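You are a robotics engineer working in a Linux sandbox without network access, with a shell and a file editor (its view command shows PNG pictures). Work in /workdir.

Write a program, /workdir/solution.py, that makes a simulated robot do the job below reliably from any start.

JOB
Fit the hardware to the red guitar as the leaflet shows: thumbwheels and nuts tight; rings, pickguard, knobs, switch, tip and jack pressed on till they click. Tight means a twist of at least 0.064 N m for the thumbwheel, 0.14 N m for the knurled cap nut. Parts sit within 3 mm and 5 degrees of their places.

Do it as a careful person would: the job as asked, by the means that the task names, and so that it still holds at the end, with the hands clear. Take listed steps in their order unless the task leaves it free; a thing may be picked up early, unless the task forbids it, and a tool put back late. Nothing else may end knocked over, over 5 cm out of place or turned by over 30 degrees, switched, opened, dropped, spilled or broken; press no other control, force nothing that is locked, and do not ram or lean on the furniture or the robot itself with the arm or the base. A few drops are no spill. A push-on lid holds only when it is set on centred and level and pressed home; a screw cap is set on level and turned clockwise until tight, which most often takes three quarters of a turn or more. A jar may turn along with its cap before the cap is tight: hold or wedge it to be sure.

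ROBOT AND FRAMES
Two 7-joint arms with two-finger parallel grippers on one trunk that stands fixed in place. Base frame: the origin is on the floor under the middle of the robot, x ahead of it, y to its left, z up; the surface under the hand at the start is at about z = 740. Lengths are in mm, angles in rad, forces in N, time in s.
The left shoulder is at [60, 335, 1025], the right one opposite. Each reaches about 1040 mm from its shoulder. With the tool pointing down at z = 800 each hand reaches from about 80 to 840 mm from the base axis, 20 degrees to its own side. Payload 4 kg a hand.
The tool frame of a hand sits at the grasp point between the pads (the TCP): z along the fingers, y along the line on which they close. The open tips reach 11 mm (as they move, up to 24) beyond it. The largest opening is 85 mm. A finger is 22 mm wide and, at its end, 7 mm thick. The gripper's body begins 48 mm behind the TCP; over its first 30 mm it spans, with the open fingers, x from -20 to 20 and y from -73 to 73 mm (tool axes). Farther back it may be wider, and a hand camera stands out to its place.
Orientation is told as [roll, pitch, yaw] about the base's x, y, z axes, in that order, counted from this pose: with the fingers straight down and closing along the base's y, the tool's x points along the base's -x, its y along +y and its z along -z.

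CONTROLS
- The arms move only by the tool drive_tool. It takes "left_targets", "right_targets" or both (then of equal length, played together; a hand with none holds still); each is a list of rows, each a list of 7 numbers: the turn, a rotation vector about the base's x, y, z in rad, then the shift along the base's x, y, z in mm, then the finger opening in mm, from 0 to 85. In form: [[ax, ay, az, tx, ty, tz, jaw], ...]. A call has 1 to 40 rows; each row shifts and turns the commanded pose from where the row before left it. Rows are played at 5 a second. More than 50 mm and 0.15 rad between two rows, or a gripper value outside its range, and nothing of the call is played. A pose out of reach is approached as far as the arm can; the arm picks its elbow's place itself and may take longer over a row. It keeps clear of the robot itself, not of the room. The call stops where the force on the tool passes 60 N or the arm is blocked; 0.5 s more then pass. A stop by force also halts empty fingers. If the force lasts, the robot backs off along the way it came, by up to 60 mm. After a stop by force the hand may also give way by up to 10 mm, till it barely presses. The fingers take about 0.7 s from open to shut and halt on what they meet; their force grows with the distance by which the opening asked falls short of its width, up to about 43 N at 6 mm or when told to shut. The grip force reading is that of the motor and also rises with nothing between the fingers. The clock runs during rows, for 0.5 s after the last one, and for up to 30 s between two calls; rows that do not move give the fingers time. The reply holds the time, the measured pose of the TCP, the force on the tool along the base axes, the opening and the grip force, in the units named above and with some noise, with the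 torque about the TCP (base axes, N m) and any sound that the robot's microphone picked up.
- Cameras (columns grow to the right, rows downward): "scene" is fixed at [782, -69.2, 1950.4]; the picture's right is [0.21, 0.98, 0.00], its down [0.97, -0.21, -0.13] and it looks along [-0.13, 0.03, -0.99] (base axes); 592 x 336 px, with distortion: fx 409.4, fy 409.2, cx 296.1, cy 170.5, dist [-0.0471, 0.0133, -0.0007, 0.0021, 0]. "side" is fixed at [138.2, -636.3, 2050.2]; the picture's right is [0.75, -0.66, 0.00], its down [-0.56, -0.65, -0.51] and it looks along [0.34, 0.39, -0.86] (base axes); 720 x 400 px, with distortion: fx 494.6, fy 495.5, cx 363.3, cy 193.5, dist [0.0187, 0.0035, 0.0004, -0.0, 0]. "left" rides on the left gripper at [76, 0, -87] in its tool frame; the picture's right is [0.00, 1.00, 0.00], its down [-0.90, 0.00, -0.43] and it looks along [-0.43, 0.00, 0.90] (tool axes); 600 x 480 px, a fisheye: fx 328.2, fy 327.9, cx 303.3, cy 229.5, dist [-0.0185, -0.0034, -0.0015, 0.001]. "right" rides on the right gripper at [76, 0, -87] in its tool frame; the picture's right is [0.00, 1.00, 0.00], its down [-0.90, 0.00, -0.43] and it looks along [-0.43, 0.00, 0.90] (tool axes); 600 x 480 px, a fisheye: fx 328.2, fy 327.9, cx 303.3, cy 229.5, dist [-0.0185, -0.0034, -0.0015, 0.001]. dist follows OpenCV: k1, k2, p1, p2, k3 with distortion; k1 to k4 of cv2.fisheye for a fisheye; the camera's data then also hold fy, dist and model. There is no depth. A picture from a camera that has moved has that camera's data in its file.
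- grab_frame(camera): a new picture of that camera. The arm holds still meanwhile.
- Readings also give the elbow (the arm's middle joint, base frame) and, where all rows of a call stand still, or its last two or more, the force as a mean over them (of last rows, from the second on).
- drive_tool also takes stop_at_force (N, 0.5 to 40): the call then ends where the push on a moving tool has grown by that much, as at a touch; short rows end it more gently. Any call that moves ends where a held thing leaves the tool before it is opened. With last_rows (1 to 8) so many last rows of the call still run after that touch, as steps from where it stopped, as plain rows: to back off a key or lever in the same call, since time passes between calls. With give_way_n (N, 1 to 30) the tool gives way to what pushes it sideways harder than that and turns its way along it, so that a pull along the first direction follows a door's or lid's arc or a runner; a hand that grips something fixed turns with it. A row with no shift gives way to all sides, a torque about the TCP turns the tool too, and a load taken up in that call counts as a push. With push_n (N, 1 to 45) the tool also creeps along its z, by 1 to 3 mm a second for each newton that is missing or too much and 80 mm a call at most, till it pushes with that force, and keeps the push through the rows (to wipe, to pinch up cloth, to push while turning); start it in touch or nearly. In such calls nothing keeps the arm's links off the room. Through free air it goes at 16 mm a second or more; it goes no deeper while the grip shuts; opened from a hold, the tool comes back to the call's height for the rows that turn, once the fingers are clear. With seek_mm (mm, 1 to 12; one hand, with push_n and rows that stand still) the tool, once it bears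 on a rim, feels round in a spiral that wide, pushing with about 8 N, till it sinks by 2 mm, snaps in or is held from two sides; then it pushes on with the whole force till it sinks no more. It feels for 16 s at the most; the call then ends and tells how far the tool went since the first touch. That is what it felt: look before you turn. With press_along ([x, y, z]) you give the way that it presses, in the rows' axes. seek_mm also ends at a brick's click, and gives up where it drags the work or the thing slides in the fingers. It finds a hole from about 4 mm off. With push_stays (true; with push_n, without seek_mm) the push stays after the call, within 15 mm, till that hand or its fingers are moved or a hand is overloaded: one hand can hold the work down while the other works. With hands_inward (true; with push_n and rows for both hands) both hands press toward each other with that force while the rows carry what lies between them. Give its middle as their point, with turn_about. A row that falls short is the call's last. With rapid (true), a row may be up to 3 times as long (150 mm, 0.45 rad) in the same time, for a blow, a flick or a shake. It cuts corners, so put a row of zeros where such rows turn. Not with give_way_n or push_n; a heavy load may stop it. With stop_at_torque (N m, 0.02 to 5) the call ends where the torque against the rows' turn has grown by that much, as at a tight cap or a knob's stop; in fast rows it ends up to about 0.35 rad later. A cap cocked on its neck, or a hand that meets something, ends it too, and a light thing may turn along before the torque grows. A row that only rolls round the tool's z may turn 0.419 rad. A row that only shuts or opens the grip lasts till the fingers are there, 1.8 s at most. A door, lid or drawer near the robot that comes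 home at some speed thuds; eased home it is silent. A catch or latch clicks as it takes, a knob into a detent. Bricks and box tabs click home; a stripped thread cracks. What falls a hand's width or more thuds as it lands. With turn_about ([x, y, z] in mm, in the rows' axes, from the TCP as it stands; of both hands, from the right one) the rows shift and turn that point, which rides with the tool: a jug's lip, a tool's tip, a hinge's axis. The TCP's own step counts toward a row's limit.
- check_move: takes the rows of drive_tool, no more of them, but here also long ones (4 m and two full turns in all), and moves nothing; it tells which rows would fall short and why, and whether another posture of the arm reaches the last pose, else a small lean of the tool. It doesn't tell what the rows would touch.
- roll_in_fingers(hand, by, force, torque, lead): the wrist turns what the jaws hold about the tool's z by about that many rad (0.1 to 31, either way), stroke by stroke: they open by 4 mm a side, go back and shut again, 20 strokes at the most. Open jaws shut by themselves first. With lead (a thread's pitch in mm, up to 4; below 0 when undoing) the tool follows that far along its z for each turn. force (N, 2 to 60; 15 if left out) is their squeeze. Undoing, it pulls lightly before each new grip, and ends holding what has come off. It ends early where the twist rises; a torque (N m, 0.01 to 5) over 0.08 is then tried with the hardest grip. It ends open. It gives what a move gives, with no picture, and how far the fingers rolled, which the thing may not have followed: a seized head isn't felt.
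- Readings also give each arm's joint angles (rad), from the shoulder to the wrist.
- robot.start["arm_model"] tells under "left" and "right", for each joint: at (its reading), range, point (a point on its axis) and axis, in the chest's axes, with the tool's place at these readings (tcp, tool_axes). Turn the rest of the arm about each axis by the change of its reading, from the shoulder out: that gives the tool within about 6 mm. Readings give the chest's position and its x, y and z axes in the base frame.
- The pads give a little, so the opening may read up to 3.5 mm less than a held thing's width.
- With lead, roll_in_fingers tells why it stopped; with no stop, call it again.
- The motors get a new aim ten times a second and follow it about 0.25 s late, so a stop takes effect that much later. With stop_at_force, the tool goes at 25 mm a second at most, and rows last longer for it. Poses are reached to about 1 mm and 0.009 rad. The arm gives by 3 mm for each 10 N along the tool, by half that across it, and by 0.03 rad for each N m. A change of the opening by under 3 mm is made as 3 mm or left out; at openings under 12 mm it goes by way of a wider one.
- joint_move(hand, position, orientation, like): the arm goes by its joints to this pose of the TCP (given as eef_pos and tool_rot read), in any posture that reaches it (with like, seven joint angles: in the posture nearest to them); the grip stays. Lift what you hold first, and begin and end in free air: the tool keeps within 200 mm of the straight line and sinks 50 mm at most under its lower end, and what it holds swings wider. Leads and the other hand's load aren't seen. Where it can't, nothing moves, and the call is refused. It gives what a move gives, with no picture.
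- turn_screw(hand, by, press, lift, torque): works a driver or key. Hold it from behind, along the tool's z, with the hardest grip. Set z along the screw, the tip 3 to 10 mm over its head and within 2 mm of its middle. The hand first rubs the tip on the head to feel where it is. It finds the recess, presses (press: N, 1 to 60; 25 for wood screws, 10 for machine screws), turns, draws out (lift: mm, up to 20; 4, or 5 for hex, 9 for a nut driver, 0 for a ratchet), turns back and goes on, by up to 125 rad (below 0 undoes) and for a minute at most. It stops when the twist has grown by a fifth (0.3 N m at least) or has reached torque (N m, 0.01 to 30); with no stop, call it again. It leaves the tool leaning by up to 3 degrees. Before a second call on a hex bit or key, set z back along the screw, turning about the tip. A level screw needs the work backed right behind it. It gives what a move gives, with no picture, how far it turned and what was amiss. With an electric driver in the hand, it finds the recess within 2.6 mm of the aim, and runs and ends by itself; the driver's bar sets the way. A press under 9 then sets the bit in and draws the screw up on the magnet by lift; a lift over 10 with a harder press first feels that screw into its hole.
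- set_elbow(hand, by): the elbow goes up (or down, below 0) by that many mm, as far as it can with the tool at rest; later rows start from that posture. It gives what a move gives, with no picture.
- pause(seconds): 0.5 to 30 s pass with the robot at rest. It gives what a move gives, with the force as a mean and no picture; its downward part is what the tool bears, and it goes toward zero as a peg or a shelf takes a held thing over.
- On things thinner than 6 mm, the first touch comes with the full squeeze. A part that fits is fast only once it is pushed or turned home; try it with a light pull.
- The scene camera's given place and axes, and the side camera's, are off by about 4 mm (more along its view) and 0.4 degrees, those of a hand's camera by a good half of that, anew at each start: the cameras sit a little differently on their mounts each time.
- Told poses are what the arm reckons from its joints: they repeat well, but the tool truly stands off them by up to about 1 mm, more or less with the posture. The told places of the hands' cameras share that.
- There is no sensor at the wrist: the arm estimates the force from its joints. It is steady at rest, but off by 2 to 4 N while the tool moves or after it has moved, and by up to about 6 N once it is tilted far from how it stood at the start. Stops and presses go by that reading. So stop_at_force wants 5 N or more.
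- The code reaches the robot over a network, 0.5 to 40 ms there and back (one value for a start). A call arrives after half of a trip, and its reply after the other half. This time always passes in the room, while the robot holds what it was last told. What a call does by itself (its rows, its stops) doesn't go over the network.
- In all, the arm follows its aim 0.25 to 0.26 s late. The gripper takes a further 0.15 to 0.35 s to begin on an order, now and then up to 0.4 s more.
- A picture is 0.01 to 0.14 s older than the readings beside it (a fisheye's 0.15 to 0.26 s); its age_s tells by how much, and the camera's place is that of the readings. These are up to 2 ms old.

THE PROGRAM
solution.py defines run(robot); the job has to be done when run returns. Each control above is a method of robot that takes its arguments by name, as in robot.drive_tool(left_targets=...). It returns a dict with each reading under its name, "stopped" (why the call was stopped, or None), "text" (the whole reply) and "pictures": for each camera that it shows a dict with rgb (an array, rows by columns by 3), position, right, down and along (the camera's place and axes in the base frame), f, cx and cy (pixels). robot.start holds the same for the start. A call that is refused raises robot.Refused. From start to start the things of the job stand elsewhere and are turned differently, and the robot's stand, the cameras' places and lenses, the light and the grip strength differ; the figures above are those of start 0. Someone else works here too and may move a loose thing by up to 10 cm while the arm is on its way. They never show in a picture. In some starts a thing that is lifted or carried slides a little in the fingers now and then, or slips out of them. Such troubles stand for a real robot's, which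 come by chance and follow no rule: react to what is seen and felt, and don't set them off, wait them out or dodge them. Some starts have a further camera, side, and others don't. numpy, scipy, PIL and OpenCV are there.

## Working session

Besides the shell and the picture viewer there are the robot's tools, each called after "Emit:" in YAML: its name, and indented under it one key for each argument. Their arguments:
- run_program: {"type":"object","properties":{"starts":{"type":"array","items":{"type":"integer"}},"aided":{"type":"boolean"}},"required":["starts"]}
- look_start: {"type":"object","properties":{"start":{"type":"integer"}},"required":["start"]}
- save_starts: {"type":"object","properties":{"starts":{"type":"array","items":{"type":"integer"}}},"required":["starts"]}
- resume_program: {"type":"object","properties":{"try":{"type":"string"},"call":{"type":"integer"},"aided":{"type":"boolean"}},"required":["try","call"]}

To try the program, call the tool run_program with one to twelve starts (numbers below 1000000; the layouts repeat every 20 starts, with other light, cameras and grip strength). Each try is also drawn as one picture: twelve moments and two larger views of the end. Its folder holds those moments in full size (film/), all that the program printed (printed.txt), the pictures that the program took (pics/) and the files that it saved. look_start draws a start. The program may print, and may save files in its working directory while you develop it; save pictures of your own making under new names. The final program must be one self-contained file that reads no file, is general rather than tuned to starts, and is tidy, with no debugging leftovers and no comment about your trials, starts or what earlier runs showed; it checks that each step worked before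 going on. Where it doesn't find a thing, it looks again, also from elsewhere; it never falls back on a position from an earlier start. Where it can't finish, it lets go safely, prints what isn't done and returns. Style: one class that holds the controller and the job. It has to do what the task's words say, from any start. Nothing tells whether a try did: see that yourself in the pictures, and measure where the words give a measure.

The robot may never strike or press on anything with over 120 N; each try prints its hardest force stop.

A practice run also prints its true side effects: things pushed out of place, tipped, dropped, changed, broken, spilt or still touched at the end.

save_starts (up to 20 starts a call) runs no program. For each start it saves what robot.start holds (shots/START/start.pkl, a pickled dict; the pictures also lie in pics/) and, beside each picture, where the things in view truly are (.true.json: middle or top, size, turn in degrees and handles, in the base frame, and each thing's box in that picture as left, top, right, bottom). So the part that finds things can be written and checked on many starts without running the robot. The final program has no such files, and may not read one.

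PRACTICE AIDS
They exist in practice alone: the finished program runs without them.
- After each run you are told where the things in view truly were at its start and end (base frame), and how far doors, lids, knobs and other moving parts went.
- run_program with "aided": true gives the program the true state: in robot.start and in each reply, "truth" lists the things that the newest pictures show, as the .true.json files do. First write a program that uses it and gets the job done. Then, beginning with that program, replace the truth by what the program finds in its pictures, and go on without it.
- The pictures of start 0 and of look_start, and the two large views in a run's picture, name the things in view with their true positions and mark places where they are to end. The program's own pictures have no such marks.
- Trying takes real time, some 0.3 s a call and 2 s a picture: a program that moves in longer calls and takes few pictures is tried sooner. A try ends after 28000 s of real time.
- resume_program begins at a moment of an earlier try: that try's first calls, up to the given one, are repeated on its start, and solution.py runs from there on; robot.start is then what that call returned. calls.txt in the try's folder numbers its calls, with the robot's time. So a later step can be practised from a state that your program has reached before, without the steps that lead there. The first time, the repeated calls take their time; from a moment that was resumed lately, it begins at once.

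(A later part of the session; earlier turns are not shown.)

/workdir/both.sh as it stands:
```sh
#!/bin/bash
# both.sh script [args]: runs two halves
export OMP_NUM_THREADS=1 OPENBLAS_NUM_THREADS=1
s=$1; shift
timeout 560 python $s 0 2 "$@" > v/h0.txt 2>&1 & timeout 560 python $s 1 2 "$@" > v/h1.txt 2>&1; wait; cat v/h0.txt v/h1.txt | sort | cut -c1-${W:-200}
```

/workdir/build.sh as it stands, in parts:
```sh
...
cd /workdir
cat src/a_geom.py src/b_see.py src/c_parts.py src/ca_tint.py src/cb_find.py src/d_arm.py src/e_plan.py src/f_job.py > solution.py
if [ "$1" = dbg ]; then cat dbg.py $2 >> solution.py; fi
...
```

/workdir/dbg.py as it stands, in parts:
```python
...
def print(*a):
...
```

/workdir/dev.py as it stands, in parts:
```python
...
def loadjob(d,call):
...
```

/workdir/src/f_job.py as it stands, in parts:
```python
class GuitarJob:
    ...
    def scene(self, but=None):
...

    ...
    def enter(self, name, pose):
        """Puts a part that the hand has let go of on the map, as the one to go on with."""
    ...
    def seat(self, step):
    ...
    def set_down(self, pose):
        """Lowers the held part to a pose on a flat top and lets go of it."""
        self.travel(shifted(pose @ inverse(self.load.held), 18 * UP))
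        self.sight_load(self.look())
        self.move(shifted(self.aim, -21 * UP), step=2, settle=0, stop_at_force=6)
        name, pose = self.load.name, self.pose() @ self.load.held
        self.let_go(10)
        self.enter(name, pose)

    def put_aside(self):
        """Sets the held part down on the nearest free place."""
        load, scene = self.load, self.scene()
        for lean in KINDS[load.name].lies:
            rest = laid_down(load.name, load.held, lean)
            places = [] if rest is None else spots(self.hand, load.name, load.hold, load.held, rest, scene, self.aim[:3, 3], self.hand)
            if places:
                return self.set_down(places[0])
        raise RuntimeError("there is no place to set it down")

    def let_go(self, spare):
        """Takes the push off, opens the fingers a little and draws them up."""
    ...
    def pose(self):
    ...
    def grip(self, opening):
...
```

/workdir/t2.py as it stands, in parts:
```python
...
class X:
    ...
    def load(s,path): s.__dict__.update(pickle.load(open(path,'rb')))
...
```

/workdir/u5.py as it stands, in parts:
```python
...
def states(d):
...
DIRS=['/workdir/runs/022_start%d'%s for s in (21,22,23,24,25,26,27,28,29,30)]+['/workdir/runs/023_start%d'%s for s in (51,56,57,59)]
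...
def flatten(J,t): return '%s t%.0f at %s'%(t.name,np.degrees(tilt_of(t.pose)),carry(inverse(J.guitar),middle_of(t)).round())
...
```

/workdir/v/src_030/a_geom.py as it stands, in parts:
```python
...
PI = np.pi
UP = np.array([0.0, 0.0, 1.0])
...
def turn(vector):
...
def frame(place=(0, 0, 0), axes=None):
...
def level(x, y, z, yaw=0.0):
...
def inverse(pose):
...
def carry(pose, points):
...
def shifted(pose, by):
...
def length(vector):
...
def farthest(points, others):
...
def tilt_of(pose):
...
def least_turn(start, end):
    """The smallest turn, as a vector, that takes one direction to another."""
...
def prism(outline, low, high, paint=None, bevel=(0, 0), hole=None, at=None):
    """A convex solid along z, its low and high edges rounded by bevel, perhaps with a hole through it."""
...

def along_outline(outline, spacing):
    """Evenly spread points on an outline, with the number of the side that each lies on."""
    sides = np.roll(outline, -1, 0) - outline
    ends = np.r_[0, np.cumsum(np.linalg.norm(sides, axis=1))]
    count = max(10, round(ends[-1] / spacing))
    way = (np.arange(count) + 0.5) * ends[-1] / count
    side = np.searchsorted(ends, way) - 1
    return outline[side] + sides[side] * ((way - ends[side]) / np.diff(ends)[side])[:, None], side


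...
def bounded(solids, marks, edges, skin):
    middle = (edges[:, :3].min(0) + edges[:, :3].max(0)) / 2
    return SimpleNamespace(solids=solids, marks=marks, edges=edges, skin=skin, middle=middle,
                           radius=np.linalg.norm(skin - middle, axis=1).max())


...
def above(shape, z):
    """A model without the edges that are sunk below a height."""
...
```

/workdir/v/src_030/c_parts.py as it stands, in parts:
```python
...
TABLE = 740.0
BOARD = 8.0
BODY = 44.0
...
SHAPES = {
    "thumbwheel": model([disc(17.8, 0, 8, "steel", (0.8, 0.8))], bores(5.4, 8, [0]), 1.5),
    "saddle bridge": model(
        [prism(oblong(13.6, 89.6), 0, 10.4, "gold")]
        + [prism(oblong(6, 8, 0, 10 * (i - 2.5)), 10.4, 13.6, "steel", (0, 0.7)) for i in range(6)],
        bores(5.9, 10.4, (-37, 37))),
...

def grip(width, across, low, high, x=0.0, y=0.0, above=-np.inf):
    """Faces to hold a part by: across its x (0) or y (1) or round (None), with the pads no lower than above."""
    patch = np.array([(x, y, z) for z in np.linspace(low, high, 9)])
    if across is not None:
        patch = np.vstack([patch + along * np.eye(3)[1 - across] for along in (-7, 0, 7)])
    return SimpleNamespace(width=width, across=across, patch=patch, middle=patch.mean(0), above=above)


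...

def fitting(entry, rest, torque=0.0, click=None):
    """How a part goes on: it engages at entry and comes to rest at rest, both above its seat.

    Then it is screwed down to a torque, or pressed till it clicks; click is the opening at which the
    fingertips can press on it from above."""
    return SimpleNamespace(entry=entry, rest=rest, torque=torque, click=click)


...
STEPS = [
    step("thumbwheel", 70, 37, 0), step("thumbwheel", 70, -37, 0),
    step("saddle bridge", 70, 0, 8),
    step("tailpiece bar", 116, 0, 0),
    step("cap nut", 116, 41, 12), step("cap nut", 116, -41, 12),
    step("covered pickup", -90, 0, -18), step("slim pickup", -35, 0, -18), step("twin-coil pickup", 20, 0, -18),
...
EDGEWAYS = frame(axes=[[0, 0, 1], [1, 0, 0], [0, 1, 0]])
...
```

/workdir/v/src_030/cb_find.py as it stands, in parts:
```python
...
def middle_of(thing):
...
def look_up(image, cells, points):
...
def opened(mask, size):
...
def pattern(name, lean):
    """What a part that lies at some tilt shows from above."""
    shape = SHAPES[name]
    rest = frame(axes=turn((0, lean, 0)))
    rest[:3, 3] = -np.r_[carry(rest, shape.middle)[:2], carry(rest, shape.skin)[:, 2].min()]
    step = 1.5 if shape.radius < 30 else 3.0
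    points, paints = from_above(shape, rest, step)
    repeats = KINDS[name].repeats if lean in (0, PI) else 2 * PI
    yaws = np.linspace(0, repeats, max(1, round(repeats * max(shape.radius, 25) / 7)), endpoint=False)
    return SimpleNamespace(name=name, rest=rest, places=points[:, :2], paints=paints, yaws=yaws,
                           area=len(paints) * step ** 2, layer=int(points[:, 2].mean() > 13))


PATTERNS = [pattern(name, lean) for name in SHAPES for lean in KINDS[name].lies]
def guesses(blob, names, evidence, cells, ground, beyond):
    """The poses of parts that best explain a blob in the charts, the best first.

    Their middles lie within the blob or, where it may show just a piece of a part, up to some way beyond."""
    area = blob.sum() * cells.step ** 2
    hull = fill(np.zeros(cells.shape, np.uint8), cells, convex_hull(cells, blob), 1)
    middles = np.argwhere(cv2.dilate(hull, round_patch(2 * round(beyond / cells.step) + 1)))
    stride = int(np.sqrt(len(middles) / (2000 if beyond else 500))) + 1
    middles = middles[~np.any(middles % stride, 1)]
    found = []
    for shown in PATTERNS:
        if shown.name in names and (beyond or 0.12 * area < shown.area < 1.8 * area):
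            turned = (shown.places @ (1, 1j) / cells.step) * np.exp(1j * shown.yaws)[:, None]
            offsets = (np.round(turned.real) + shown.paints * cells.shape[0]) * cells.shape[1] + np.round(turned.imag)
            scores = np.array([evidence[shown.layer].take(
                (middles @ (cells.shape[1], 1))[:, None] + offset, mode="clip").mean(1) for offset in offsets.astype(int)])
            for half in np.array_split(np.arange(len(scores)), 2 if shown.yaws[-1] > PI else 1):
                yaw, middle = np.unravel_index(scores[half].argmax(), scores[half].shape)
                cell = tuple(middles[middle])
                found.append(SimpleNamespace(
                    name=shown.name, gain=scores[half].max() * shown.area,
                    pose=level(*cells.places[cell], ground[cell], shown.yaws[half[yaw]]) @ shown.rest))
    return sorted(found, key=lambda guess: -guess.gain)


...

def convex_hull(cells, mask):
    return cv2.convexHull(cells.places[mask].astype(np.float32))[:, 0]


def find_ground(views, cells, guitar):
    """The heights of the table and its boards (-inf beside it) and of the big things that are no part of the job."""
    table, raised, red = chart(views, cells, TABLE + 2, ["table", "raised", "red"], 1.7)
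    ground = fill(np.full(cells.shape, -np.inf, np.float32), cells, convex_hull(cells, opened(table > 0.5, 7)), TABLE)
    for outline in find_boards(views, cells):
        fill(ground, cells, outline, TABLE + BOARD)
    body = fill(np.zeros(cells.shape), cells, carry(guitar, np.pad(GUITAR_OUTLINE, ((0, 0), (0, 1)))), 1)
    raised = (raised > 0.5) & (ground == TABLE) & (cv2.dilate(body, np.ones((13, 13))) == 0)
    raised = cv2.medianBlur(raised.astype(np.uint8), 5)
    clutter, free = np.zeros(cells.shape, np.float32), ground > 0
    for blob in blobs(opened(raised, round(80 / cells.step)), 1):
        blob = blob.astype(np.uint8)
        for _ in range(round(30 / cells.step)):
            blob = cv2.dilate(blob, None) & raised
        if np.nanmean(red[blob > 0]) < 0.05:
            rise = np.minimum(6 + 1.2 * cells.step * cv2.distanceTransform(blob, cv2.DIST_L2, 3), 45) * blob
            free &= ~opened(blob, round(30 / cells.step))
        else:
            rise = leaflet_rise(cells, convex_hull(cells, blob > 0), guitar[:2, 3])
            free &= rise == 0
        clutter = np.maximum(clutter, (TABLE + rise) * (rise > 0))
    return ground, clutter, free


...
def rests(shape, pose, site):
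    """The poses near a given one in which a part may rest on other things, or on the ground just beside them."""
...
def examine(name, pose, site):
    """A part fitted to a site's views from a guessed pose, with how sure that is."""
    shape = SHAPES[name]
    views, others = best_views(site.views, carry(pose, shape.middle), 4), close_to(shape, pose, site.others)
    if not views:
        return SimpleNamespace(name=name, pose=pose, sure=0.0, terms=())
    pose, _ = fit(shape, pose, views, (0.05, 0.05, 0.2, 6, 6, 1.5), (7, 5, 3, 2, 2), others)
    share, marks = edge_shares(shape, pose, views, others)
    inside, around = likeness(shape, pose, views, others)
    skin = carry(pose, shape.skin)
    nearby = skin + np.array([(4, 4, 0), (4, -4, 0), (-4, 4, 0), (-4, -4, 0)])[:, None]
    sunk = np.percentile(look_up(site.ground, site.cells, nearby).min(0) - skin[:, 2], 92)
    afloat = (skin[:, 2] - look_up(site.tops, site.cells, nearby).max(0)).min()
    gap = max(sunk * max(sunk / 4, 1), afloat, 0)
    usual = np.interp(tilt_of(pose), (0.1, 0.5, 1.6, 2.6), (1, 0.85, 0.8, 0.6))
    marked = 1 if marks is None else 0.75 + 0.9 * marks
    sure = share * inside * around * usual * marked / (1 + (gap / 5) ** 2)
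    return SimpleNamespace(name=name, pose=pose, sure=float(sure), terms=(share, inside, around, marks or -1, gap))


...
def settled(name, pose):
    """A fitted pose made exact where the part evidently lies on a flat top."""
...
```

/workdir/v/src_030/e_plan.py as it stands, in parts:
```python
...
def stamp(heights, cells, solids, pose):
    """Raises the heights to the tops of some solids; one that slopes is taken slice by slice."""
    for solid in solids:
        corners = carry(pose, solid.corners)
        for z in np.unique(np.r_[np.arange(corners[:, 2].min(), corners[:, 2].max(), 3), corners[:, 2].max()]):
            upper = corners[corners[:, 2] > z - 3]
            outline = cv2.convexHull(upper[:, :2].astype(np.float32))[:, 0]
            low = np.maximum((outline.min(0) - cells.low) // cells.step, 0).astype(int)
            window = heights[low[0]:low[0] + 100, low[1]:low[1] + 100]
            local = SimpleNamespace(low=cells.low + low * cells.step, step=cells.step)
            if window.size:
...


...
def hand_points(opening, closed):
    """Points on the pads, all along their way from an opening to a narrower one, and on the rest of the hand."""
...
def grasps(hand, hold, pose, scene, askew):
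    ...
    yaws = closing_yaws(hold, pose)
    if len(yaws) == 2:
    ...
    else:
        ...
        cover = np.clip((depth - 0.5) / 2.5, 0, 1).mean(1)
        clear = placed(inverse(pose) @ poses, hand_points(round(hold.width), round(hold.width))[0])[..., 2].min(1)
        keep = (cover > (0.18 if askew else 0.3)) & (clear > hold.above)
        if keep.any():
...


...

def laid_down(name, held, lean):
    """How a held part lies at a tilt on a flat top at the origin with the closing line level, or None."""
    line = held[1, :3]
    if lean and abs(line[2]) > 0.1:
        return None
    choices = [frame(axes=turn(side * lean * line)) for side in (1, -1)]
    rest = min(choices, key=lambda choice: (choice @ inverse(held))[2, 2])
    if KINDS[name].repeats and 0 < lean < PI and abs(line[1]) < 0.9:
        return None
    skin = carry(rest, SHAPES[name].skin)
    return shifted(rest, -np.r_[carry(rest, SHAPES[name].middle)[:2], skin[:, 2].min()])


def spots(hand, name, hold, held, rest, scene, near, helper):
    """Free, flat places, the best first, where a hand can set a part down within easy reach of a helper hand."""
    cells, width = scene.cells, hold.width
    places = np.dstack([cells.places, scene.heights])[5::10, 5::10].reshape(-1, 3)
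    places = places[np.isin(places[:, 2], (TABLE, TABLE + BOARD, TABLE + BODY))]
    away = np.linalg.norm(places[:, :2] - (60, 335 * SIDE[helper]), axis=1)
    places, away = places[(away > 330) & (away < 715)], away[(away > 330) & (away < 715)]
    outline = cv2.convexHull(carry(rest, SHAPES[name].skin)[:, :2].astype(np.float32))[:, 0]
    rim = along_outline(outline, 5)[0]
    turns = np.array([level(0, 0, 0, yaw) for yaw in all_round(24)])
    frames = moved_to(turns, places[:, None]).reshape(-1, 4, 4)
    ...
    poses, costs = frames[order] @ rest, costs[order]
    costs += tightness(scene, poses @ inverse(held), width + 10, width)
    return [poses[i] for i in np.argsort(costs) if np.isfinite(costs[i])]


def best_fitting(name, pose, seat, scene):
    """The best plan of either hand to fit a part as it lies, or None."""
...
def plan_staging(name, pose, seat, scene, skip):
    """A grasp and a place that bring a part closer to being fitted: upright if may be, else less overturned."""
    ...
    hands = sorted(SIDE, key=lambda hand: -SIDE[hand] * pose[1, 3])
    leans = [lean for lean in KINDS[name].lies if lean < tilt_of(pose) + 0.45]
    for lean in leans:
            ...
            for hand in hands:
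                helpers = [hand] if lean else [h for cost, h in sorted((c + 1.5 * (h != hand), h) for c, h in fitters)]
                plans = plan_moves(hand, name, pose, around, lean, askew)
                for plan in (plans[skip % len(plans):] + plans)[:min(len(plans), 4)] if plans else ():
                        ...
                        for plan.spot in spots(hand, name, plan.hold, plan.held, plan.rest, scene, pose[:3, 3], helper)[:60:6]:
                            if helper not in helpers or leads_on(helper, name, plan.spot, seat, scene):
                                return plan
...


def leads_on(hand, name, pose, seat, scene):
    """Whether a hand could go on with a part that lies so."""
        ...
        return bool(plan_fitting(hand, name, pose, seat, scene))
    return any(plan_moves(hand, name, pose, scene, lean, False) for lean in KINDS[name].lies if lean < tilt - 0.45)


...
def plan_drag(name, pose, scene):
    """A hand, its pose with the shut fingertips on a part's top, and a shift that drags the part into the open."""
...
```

View /workdir/v/a.png

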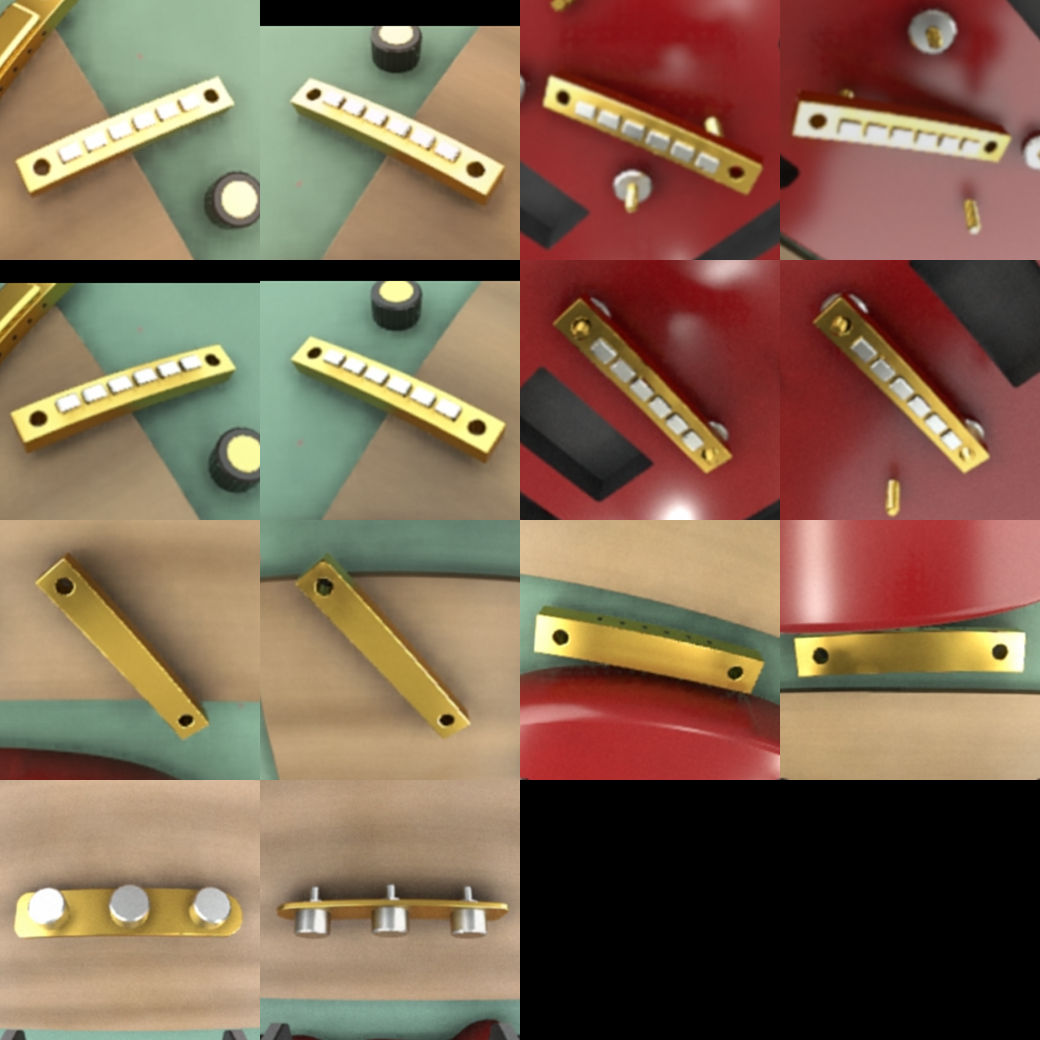

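```bash
cd /workdir && cp -r src v/src_031 && python - <<'E'
import re
def sub(f,a,b,n=1):
    s=open('src/'+f).read(); assert s.count(a)>=1,(f,a); assert n==0 or s.count(a)==n,(f,a,s.count(a)); open('src/'+f,'w').write(s.replace(a,b))
# geometry: long axis
sub('a_geom.py','''    middle = (edges[:, :3].min(0) + edges[:, :3].max(0)) / 2
    return SimpleNamespace(solids=solids, marks=marks, edges=edges, skin=skin, middle=middle,
                           radius=np.linalg.norm(skin - middle, axis=1).max())''',
'''    low, high = edges[:, :3].min(0), edges[:, :3].max(0)
    return SimpleNamespace(solids=solids, marks=marks, edges=edges, skin=skin, middle=(low + high) / 2,
                           radius=farthest(skin, (low + high) / 2),
                           long=np.eye(3)[int((high - low) @ (1, -1, 0) < 5)])''')
s=open('src/c_parts.py').read()
a=s.index('def grip(width'); b=s.index('def fitting(entry')
s=s[:a]+'''def grip(width, across, low, high, x=0.0, y=0.0, keep=(0, 0, 0, -1)):
    """Faces to hold a part by, across one of its axes or round (None); they reach from low to high.

    The pads keep to the points p of the part's frame where p @ keep[:3] is over keep[3]."""
    patch = np.array([(t, y, width / 2) if across == 2 else (x, y, t) for t in np.linspace(low, high, 9)])
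    if across is not None:
        patch = np.vstack([patch + along * np.eye(3)[int(across != 1)] for along in (-7, 0, 7)])
    return SimpleNamespace(width=width, across=across, patch=patch, middle=patch.mean(0), keep=np.array(keep))


def kind(repeats, lies, tips, *grips, topples=False):
    """repeats is the turn after which a part looks the same, and lies are the tilts at which it may have fallen.

    It is fitted with the first of its grips, the fingertips as high above its underside as tips says.
    A part that topples is righted by standing it on end."""
    return SimpleNamespace(repeats=repeats, lies=(0,) + lies, leans=(0,) + (ON_END,) * topples + lies, tips=tips,
                           grips=grips)


ON_END = 1.2  # a long part that is let go of at this tilt falls onto its underside
ANY_WAY = (PI / 2, PI)
BY_ENDS = grip(69.5, 1, 2, 28)
TWO_FACED = "thumbwheel"  # looks the same upside down, but then slides past the thread of its post
KINDS = {
    "thumbwheel": kind(0, ANY_WAY, 1.7, grip(17.8, None, 0.5, 7.5)),
    "saddle bridge": kind(PI, ANY_WAY, 2.5, *(grip(13.6, 0, 0, 10.4, y=y) for y in (0, -27, 27)),
                          *(grip(10.4, 2, -6.8, 6.8, y=37 * end, keep=(0, end, 0, 30)) for end in (-1, 1)),
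                          topples=True),
    "tailpiece bar": kind(PI, ANY_WAY, 2.5, *(grip(18.8, 0, 0, 12, y=y) for y in (0, -30, 30)),
                          *(grip(12, 2, -9.4, 9.4, y=45 * end, keep=(0, end, 0, 30)) for end in (-1, 1)),
                          topples=True),
    "cap nut": kind(0, ANY_WAY, 6.5, grip(20.8, None, 0.5, 13)),
    "twin-coil pickup": kind(PI, ANY_WAY, 20.5, grip(37.6, 0, 10, 29), BY_ENDS),
    "slim pickup": kind(PI, ANY_WAY, 20.5, grip(17.6, 0, 10, 29), BY_ENDS),
    "covered pickup": kind(PI, ANY_WAY, 20.5, grip(37.6, 0, 10, 29), BY_ENDS),
    "pickup ring": kind(PI, (PI,), 1.7, grip(47, 0, 0, 7.5), *(grip(3.8, 0, 0, 7.5, x=x) for x in (-21.6, 21.6)),
                        *(grip(47, 0, 0, 7.5, y=y) for y in (-32, 32)), topples=True),
    "pickguard": kind(2 * PI, (PI,), 5, grip(49.6, 1, 9, 11.5, y=-7.8),
                      *(grip(14, None, 0, 8, x=x, keep=(0, 0, -1, -8.2)) for x in (-36.5, 36.5)), topples=True),
    "control plate": kind(2 * PI, (1.27, 2.3, PI), 12, grip(31.6, 1, 14, 17),
                          grip(6, None, 21, 32, keep=(0, 0, 1, 21)), grip(23, None, 0, 13, keep=(0, 0, -1, -13))),
    "control knob": kind(0, ANY_WAY, 5, grip(21.6, None, 0.5, 15.5)),
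    "jack": kind(0, (1.23, 2.19, PI), 19.7, grip(16.8, None, 19, 27.4, keep=(0, 0, 1, 19.3)),
                 grip(29.8, None, 16, 18.3)),
    "switch": kind(0, (1.17, 2.21), 20.4, grip(15.6, None, 20, 28, keep=(0, 0, 1, 20)), grip(33.9, None, 16, 19)),
    "switch tip": kind(0, ANY_WAY, 6, grip(12.6, None, 3, 17)),
}


'''+s[b:]
open('src/c_parts.py','w').write(s)
sub('cb_find.py','rest = frame(axes=turn((0, lean, 0)))','rest = frame(axes=turn(lean * shape.long))')
sub('cb_find.py','''(1, 0.85, 0.8, 0.6))
    marked = 1 if marks is None else 0.75 + 0.9 * marks''','''(1, 0.85, 0.8, 1 if name == "tailpiece bar" else 0.6))
    marked = 1 if marks is None else np.interp(marks, (0, 0.25, 1), (0.45, 0.975, 1.65))''')
sub('cb_find.py','marks or -1','-1 if marks is None else marks')
sub('e_plan.py','''hand_points(round(hold.width), round(hold.width))[0])[..., 2].min(1)
        keep = (cover > (0.18 if askew else 0.3)) & (clear > hold.above)''',
'''hand_points(round(hold.width), round(hold.width))[0]) @ hold.keep[:3]
        keep = (cover > (0.18 if askew else 0.3)) & (clear.min(1) > hold.keep[3])''')
s=open('src/e_plan.py').read()
a=s.index('def laid_down'); b=s.index('def spots')
s=s[:a]+'''def laid_down(name, held, lean):
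    """How a held part rests at a tilt on a flat top at the origin, or None if the grip doesn't suit that."""
    shape, line = SHAPES[name], held[1, :3]
    axis = np.cross(UP, shape.long) if lean == ON_END else line
    choices = [frame(axes=turn(side * lean * axis)) for side in (1, -1)]
    rest = min(choices, key=lambda choice: (choice @ inverse(held))[2, 2])
    if lean == ON_END and (rest @ inverse(held))[2, 3] < 25:
        return None
    if lean not in (0, ON_END) and (abs(line[2]) > 0.1 or KINDS[name].repeats and lean < PI and abs(line @ shape.long) < 0.9):
        return None
    return shifted(rest, -np.r_[carry(toppled(name, rest), shape.middle)[:2], carry(rest, shape.skin)[:, 2].min()])


def toppled(name, pose):
    """Where a part comes to lie that is let go of in a pose: one that stands on end falls onto its underside."""
    if ON_END not in KINDS[name].leans or abs(pose[2, :3] @ SHAPES[name].long) < 0.7:
        return pose
    foot = min(carry(pose, SHAPES[name].skin), key=lambda point: point[2])
    fallen = frame(foot, turn(least_turn(pose[:3, 2], UP))) @ frame(-foot) @ pose
    return shifted(fallen, (foot[2] - fallen[2, 3]) * UP)


'''+s[b:]
open('src/e_plan.py','w').write(s)
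sub('e_plan.py','''    outline = cv2.convexHull(carry(rest, SHAPES[name].skin)[:, :2].astype(np.float32))[:, 0]
    rim = along_outline(outline, 5)[0]''','''    lying = toppled(name, rest)
    rim = along_outline(hull_of(np.vstack([carry(pose, SHAPES[name].skin) for pose in (rest, lying)])), 5)[0]''')
sub('e_plan.py','poses @ inverse(held), width + 10, width)','poses @ inverse(held), width + 10 if lying is rest else 85, width)')
sub('e_plan.py','leans = [lean for lean in KINDS[name].lies if','leans = [lean for lean in KINDS[name].leans if')
sub('e_plan.py','''helpers = [hand] if lean else [h for cost, h in sorted((c + 1.5 * (h != hand), h) for c, h in fitters)]
''','''helpers = [h for cost, h in sorted((c + 1.5 * (h != hand), h) for c, h in fitters)]
                helpers = helpers if lean in (0, ON_END) else [hand]
''')
sub('e_plan.py','leads_on(helper, name, plan.spot, seat, scene)','leads_on(helper, name, toppled(name, plan.spot), seat, scene)')
sub('e_plan.py','for lean in KINDS[name].lies if lean < tilt - 0.45)','for lean in KINDS[name].leans if lean < tilt - 0.45)')
sub('a_geom.py','''def along_outline(''','''def hull_of(points):
    """The outline of some points, seen from above."""
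    return cv2.convexHull(np.asarray(points)[:, :2].astype(np.float32))[:, 0]


def along_outline(''')
sub('f_job.py','''        self.let_go(10)
        self.enter(name, pose)''','''        lying = toppled(name, pose)
        self.let_go(10 if lying is pose else 85)
        self.enter(name, lying)''')
sub('f_job.py','for lean in KINDS[load.name].lies:','for lean in KINDS[load.name].leans:')
E
grep -n "convexHull" src/*.py | cut -c1-170; cat u9.py
```

```text
src/a_geom.py:131:    return cv2.convexHull(np.asarray(points)[:, :2].astype(np.float32))[:, 0]
src/c_parts.py:216:            outline = cv2.convexHull((np.array(profile) * (side, 1)).astype(np.float32))[:, 0].astype(float)
src/c_parts.py:234:            cv2.fillConvexPoly(clear, cv2.convexHull(np.round(project(view, points)).astype(np.int32)), 0)
src/cb_find.py:182:    return cv2.convexHull(cells.places[mask].astype(np.float32))[:, 0]
src/cb_find.py:347:            outline = cv2.convexHull(np.round(project(view, carry(pose, shape.skin))).astype(np.int32))
src/cb_find.py:359:                cv2.convexHull(carry(pose, SHAPES[name].skin)[:, :2].astype(np.float32))[:, 0], 1)
src/e_plan.py:22:            outline = cv2.convexHull(upper[:, :2].astype(np.float32))[:, 0]
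src/e_plan.py:283:    rim = along_outline(cv2.convexHull(skin[:, :2].astype(np.float32))[:, 0], 4)[0] - middle[:2]
from u5 import *
def heap(seed):
    """a rest on or against other things"""
    c=case(seed)
    if not c: return None
    J,t,step,d=c; rng=np.random.default_rng(seed+1); sc=J.scene(t); shape=SHAPES[t.name]
    for _ in range(60):
        P=shifted(t.pose,np.r_[rng.normal(0,25,2),0]); g=np.maximum(sc.heights,TABLE)
        R=rests(shape,P,SimpleNamespace(cells=sc.cells,ground=g,tops=g))[0]; sk=carry(R,shape.skin); gap=sk[:,2]-look_up(g,sc.cells,sk)
        touch=sk[gap<1.2]
        if len(touch)>2 and abs(tilt_of(R)-tilt_of(t.pose))>0.05 and cv2.pointPolygonTest(cv2.convexHull(touch[:,:2].astype(np.float32)),tuple(map(float,carry(R,shape.middle)[:2])),True)>-2 and gap.min()>-1:
            t.pose=R; return c
    return None
if __name__=='__main__':
    k,K=int(sys.argv[1]),int(sys.argv[2]); gen=heap if sys.argv[3]=='heap' else case
    seeds=eval(sys.argv[4]); bad=[]; tot=dr=0; ims=[]
    for seed in list(seeds)[k::K]:
        c=gen(seed)
        if not c: continue
        J,t,step,d=c; sc,seat=J.scene(t),J.seat(step); tot+=1; p0=t.pose; log=[]
        for n in range(4):
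            if best_fitting(t.name,t.pose,seat,sc) or plan_staging(t.name,t.pose,seat,sc,0): break
            t0=time.time(); p=plan_drag(t.name,t.pose,sc)
            if not p: n=9; break
            log.append((p[0],round(np.degrees(np.arccos(-p[1][2,2]))),p[2].round().tolist(),round(time.time()-t0,1)))
            lean=min(KINDS[t.name].lies,key=lambda l:abs(l-tilt_of(t.pose)))
            t.pose=settled(t.name,rests(SHAPES[t.name],shifted(t.pose,p[2]),SimpleNamespace(cells=sc.cells,ground=np.maximum(sc.heights,TABLE),tops=np.maximum(sc.heights,TABLE)))[0])
        else: n=9
        if n:
            dr+=1; p1,t.pose=t.pose,p0; print(seed,'BAD' if n==9 else 'ok',flatten(J,t),log,flush=True); ims.append(draw_case(J,t,p1)); cv2.putText(ims[-1],'%d %s'%(seed,'BAD'*(n==9)),(2,195),0,.4,(255,255,255))
        if n==9: bad.append(seed)
    print('z',len(bad),'bad',dr,'dragged of',tot,bad); pickle.dump(ims,open('v/ims%d.pkl'%k,'wb'))
```

```bash
cd /workdir && python - <<'E'
def sub(f,a,b,n=1):
    s=open('src/'+f).read(); assert s.count(a)==n,(f,a,s.count(a)); open('src/'+f,'w').write(s.replace(a,b))
sub('c_parts.py','outline = cv2.convexHull((np.array(profile) * (side, 1)).astype(np.float32))[:, 0].astype(float)\n            solids.append(prism(outline, -half, half, at=EDGEWAYS))','solids.append(prism(hull_of(np.multiply(profile, (side, 1))), -half, half, at=EDGEWAYS))')
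sub('cb_find.py','''def convex_hull(cells, mask):
    return cv2.convexHull(cells.places[mask].astype(np.float32))[:, 0]


''','')
sub('cb_find.py','convex_hull(cells, blob)','hull_of(cells.places[blob])')
sub('cb_find.py','convex_hull(cells, opened(table > 0.5, 7))','hull_of(cells.places[opened(table > 0.5, 7)])')
sub('cb_find.py','convex_hull(cells, blob > 0)','hull_of(cells.places[blob > 0])')
sub('cb_find.py','''cells,
                cv2.convexHull(carry(pose, SHAPES[name].skin)[:, :2].astype(np.float32))[:, 0], 1)''','cells, hull_of(carry(pose, SHAPES[name].skin)), 1)')
sub('e_plan.py','''            upper = corners[corners[:, 2] > z - 3]
            outline = cv2.convexHull(upper[:, :2].astype(np.float32))[:, 0]''','''            outline = hull_of(corners[corners[:, 2] > z - 3])''')
sub('e_plan.py','cv2.convexHull(skin[:, :2].astype(np.float32))[:, 0]','hull_of(skin)')
E
cat u5.py
```

```text
"""offline coverage of the rescue planner: random flat rests near obstacles. usage: u5.py seed count"""
from dev import *
import sys,re,time
cv2.setNumThreads(1)
def states(d):
    out={}
    for f in glob.glob(d+'/state*.pkl'):
        n=int(re.search(r'state(\d+)',f)[1]); k=len(pickle.load(open(f,'rb'))['fitted'])
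        if k not in out or n<out[k]: out[k]=n
    return out
DIRS=['/workdir/runs/022_start%d'%s for s in (21,22,23,24,25,26,27,28,29,30)]+['/workdir/runs/023_start%d'%s for s in (51,56,57,59)]
def case(seed):
    rng=np.random.default_rng(seed)
    d=DIRS[rng.integers(len(DIRS))]; S=states(d); k=rng.integers(19)
    J=loadjob(d,S[k]); step=STEPS[k]; name=step.name
    for t in J.loose: t.first=False
    mine=[t for t in J.loose if t.name==name]
    if not mine: return None
    t=mine[0]; sc=J.scene(t); seat=J.seat(step); a=middle_of(t)[:2]; b=seat[:2,3]
    lies=KINDS[name].lies; small=SHAPES[name].radius<30 or ('pickup' in name and 'ring' not in name)
    for _ in range(300):
        lean=lies[rng.integers(len(lies))] if small and rng.random()<0.5 else 0
        rest=[p for p in PATTERNS if p.name==name][lies.index(lean)].rest
        xy=a+(b-a)*rng.uniform(0,1)+rng.normal(0,30,2); yaw=rng.uniform(0,2*PI)
        z=look_up(sc.heights,sc.cells,np.r_[xy,0][None])[0]
        if z not in (TABLE,TABLE+BOARD,TABLE+BODY): continue
        def ok(xy):
            P=level(*xy,z,yaw)@rest; sk=carry(P,SHAPES[name].skin); h=look_up(sc.heights,sc.cells,sk)
            return (h<=sk[:,2]+0.3).all() and look_up(sc.heights,sc.cells,np.r_[xy,0][None])[0]==z and (h==z).mean()>0.6
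        if not ok(xy): continue
        w=unit(b-xy); n=0
        if rng.random()<0.5:
            while n<40 and ok(xy+w): xy=xy+w; n+=1
        t.pose=level(*xy,z,yaw)@rest
        return J,t,step,d
    return None
def flatten(J,t): return '%s t%.0f at %s'%(t.name,np.degrees(tilt_of(t.pose)),carry(inverse(J.guitar),middle_of(t)).round())
def draw_case(J,t,extra=None):
    sc=J.scene(t); m=middle_of(t); G=grid(m[:2]-100,m[:2]+100,1.0); P=np.dstack([G.places,np.zeros(G.shape)])
    h=look_up(np.maximum(sc.heights,735),sc.cells,P)
    im=cv2.applyColorMap(np.clip((h-735)*3,0,255).astype(np.uint8),cv2.COLORMAP_VIRIDIS)
    for pose,col in ((t.pose,(0,0,255)),)+(((extra,(255,255,255)),) if extra is not None else ()):
        for p in carry(pose,SHAPES[t.name].skin):
            u=(p[:2]-G.low); cv2.circle(im,(int(u[1]),int(u[0])),0,col,-1)
    cv2.putText(im,'%s t%.0f'%(t.name[:12],np.degrees(tilt_of(t.pose))),(2,12),0,0.4,(255,255,255))
    return im
if __name__=='__main__':
    s0,n=int(sys.argv[1]),int(sys.argv[2]); bad=[]; tot=0
    for seed in range(s0,s0+n):
        c=case(seed)
        if not c: continue
        J,t,step,d=c; sc,seat=J.scene(t),J.seat(step); tot+=1
        if not (best_fitting(t.name,t.pose,seat,sc) or plan_staging(t.name,t.pose,seat,sc,0)):
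            bad.append(seed); print(seed,d[-2:],flatten(J,t),flush=True)
    print(len(bad),'of',tot,bad)
```

```bash
cd /workdir && cat > u12.py <<'E'
"""planner chains for long parts in wrong lies. usage: u12.py k K range"""
from u5 import *
LONG=[2,3,9,10,11,12]
def case2(seed):
    rng=np.random.default_rng(seed)
    d=DIRS[rng.integers(len(DIRS))]; S=states(d); k=LONG[seed%6]
    J=loadjob(d,S[k]); step=STEPS[k]; name=step.name
    for t in J.loose: t.first=False
    mine=[t for t in J.loose if t.name==name]
    if not mine: return None
    t=mine[0]; sc=J.scene(t); seat=J.seat(step); a=middle_of(t)[:2]; b=seat[:2,3]; lies=KINDS[name].lies
    lean=lies[1+rng.integers(len(lies)-1)]
    for _ in range(600):
        rest=[p for p in PATTERNS if p.name==name][lies.index(lean)].rest
        xy=a+(b-a)*rng.uniform(0,1)+rng.normal(0,30,2); yaw=rng.uniform(0,2*PI)
        z=look_up(sc.heights,sc.cells,np.r_[xy,0][None])[0]
        if z not in (TABLE,TABLE+BOARD,TABLE+BODY): continue
        P=level(*xy,z,yaw)@rest; sk=carry(P,SHAPES[name].skin); h=look_up(sc.heights,sc.cells,sk)
        if (h<=sk[:,2]+0.3).all() and (h==z).mean()>0.6: t.pose=P; return J,t,step,d
if __name__=='__main__':
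    k,K=int(sys.argv[1]),int(sys.argv[2]); seeds=list(eval(sys.argv[3])); ok=tot=0
    for seed in [s for i,s in enumerate(seeds) if (i//6)%K==k]:
        c=case2(seed)
        if not c: continue
        J,t,step,d=c; sc,seat=J.scene(t),J.seat(step); tot+=1; log=[flatten(J,t)]; t0=time.time()
        for n in range(6):
            if best_fitting(t.name,t.pose,seat,sc): ok+=1; break
            p=plan_staging(t.name,t.pose,seat,sc,0)
            if p:
                g=t.pose@p.grasp; put=p.spot@inverse(p.held); tl=lambda P:np.degrees(np.arccos(-P[2,2]))
                log.append('%s g%d c%.1f pick%.0f put%.0f z%.0f->t%.0f'%(p.hand[0],[i for i,h in enumerate(KINDS[t.name].grips) if h is p.hold][0],p.cost,tl(g),tl(put),put[2,3],np.degrees(tilt_of(p.spot))))
                t.pose=settled(t.name,toppled(t.name,p.spot)); continue
            p=plan_drag(t.name,t.pose,sc)
            if not p: log.append('STUCK'); break
            log.append('drag%.0f'%length(p[2]))
            t.pose=settled(t.name,rests(SHAPES[t.name],shifted(t.pose,p[2]),SimpleNamespace(cells=sc.cells,ground=np.maximum(sc.heights,TABLE),tops=np.maximum(sc.heights,TABLE)))[0])
        else: log.append('LOOP')
        print(log[0],seed,'|'.join(log[1:]),'%.0fs'%(time.time()-t0),flush=True)
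    print('z',ok,'of',tot)
E
./both.sh u12.py "range(72)"
```

```text
control plate t132 at [ 71. -91.  13.] 59 l g2 c2.0 pick15 put44 z774->t73|l g1 c1.6 pick15 put58 z790->t0 2s
control plate t132 at [-349.  243.  -30.] 35 l g2 c2.0 pick38 put22 z776->t73|l g1 c1.9 pick8 put65 z788->t0 2s
control plate t180 at [  6. -87.  16.] 5 l g2 c2.8 pick45 put62 z774->t73|l g1 c1.6 pick15 put58 z790->t0 5s
control plate t180 at [ 28. -54.  16.] 23 r g2 c2.5 pick45 put62 z770->t73|r g1 c2.0 pick8 put65 z788->t0 4s
control plate t180 at [-257.   -0.  -20.] 17 l g2 c2.6 pick38 put70 z783->t73|l g1 c1.6 pick15 put58 z790->t0 4s
control plate t180 at [-258.   39.  -20.] 41 l g2 c2.5 pick52 put55 z782->t73|l g1 c1.6 pick15 put58 z790->t0 4s
control plate t180 at [-361.  285.  -27.] 47 l g2 c2.5 pick52 put55 z785->t73|l g1 c1.7 pick15 put58 z790->t0 2s
control plate t73 at [-114.  124.   16.] 11 l g1 c2.2 pick0 put73 z786->t0 0s
control plate t73 at [-262.   32.  -20.] 65 l g1 c1.8 pick15 put58 z790->t0 0s
control plate t73 at [-272.   32.  -20.] 53 l g1 c1.6 pick15 put58 z790->t0 0s
control plate t73 at [-288.  265.  -28.] 71 l g1 c1.7 pick53 put20 z787->t0 0s
control plate t73 at [-340.  273.  -28.] 29 l g1 c2.2 pick10 put73 z778->t0 1s
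pickguard t180 at [ -78. -105.    6.] 58 l g2 c2.8 pick23 put89 z829->t69 5s
pickguard t180 at [-120.  -80.    7.] 52 l g1 c2.4 pick45 put68 z835->t69 5s
pickguard t180 at [-258.   65.  -31.] 40 l g1 c2.4 pick23 put91 z827->t69 4s
pickguard t180 at [-278.   19.  -31.] 64 l g1 c2.5 pick23 put91 z827->t69 4s
pickguard t180 at [-294.  201.  -37.] 22 l g2 c3.1 pick45 put75 z836->t69 3s
pickguard t180 at [-300.  120.  -31.] 46 l g1 c2.5 pick23 put93 z827->t69 4s
pickguard t180 at [-320.  202.  -39.] 28 l g1 c2.5 pick23 put90 z827->t69 3s
pickguard t180 at [-321.  250.  -37.] 10 l g2 c2.9 pick23 put92 z821->t69 3s
pickguard t180 at [-326.  120.  -31.] 16 l g1 c2.4 pick23 put90 z827->t69 3s
pickguard t180 at [-334.  187.  -40.] 70 l g1 c2.9 pick53 put71 z836->t69 3s
pickguard t180 at [-334.  249.  -37.] 4 l g1 c2.4 pick60 put51 z833->t69 4s
pickguard t180 at [-370.   94.  -29.] 34 l g1 c2.4 pick23 put90 z819->t69 5s
pickup ring t180 at [-114.  118.    4.] 33 l g3 c4.5 pick23 put89 z819->t69 4s
pickup ring t180 at [-122.  102.    5.] 21 l g4 c4.6 pick60 put51 z829->t69 5s
pickup ring t180 at [-166.   94.    5.] 69 l g3 c4.2 pick60 put51 z829->t69 6s
pickup ring t180 at [-249.  240.  -39.] 32 l g4 c4.6 pick60 put51 z821->t69 4s
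pickup ring t180 at [-276.  218.  -39.] 20 l g3 c4.7 pick23 put89 z811->t69 4s
pickup ring t180 at [-287.  211.  -39.] 26 l g3 c4.4 pick23 put89 z808->t69 4s
pickup ring t180 at [-289.  246.  -40.] 45 l g4 c4.8 pick23 put89 z811->t69 3s
pickup ring t180 at [-307.  204.  -39.] 38 l g3 c4.9 pick38 put74 z824->t69 4s
pickup ring t180 at [-310.  288.  -39.] 56 l g3 c5.4 pick60 put51 z821->t69 2s
pickup ring t180 at [-314.   22.  -32.] 15 l g3 c4.2 pick23 put89 z811->t69 4s
pickup ring t180 at [-324.  101.  -31.] 50 l g3 c5.9 pick23 put89 z816->t69 3s
pickup ring t180 at [-326.   -7.  -30.] 62 l g4 c4.7 pick60 put51 z829->t69 4s
pickup ring t180 at [-326.  -14.  -32.] 39 l g3 c4.3 pick23 put89 z819->t69 5s
pickup ring t180 at [-340.  -23.  -32.] 44 l g3 c4.3 pick23 put89 z819->t69 5s
pickup ring t180 at [-345.  131.  -32.] 3 l g4 c4.6 pick60 put51 z829->t69 4s
pickup ring t180 at [-355.  -10.  -30.] 14 l g3 c4.7 pick23 put89 z816->t69 3s
pickup ring t180 at [-356.   32.  -30.] 68 l g3 c4.3 pick23 put89 z819->t69 5s
pickup ring t180 at [-357.   -9.  -31.] 57 l g3 c4.2 pick23 put89 z819->t69 5s
pickup ring t180 at [-387.   95.  -31.] 2 l g3 c4.4 pick23 put89 z819->t69 4s
pickup ring t180 at [-426.   61.  -31.] 8 l g3 c4.4 pick23 put89 z811->t69 4s
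pickup ring t180 at [-435.   -1.  -31.] 27 l g3 c4.2 pick23 put89 z811->t69 4s
pickup ring t180 at [-74.  83.   4.] 9 l g4 c5.5 pick38 put74 z824->t69 6s
pickup ring t180 at [24. 70.  4.] 51 l g3 c5.1 pick38 put74 z824->t69 6s
saddle bridge t180 at [ 461. -145.  -37.] 0 r g2 c3.1 pick38 put74 z808->t69 3s
saddle bridge t180 at [139.  29.   7.] 6 r g1 c2.5 pick30 put81 z820->t69 3s
saddle bridge t180 at [153. -12.   6.] 42 r g2 c2.7 pick60 put51 z821->t69 4s
saddle bridge t180 at [160. -50.   7.] 66 r g2 c4.2 pick30 put81 z813->t69 4s
saddle bridge t90 at [ 257. -110.  -30.] 30 r g3 c4.0 pick8 put83 z834->t69 2s
saddle bridge t90 at [ 284. -131.  -30.] 24 r g3 c3.6 pick23 put69 z837->t69 2s
saddle bridge t90 at [ 289. -105.  -30.] 36 r g3 c3.8 pick15 put76 z837->t69 2s
saddle bridge t90 at [ 409. -120.  -29.] 18 r g4 c3.9 pick45 put49 z834->t69 2s
saddle bridge t90 at [113.  12.   7.] 54 r g3 c3.6 pick38 put55 z840->t69 2s
saddle bridge t90 at [157. -49.   6.] 48 r g3 c3.5 pick45 put49 z842->t69 3s
saddle bridge t90 at [488.  12. -37.] 60 r g3 c3.7 pick23 put69 z829->t69 2s
saddle bridge t90 at [58. 16.  7.] 12 r g3 c3.8 pick0 put90 z868->t69 3s
tailpiece bar t180 at [128.  63.   9.] 13 r g1 c2.5 pick60 put51 z835->t69 4s
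tailpiece bar t180 at [145. -18.   9.] 37 r g2 c2.7 pick23 put89 z828->t69 3s
tailpiece bar t180 at [159.  -1.   9.] 7 r g1 c2.0 pick23 put89 z828->t69 5s
tailpiece bar t180 at [162.  15.   9.] 1 r g2 c2.5 pick53 put59 z833->t69 3s
tailpiece bar t180 at [264.  58. -28.] 55 r g2 c2.4 pick23 put89 z828->t69 4s
tailpiece bar t180 at [276.  67. -27.] 31 r g2 c2.3 pick23 put89 z828->t69 4s
tailpiece bar t180 at [311.  25. -27.] 43 r g1 c2.0 pick23 put89 z828->t69 4s
tailpiece bar t90 at [145.  16.   9.] 19 r g4 c3.3 pick8 put83 z843->t69 3s
tailpiece bar t90 at [175.  48.  10.] 67 r g3 c2.5 pick38 put55 z849->t69 3s
tailpiece bar t90 at [184. -11.   9.] 61 r g4 c2.9 pick15 put76 z845->t69 2s
tailpiece bar t90 at [260. -49. -26.] 49 r g4 c3.3 pick8 put83 z835->t69 2s
tailpiece bar t90 at [359.  29. -26.] 25 r g3 c2.9 pick8 put83 z835->t69 3s
z 35 of 35
z 36 of 36
```

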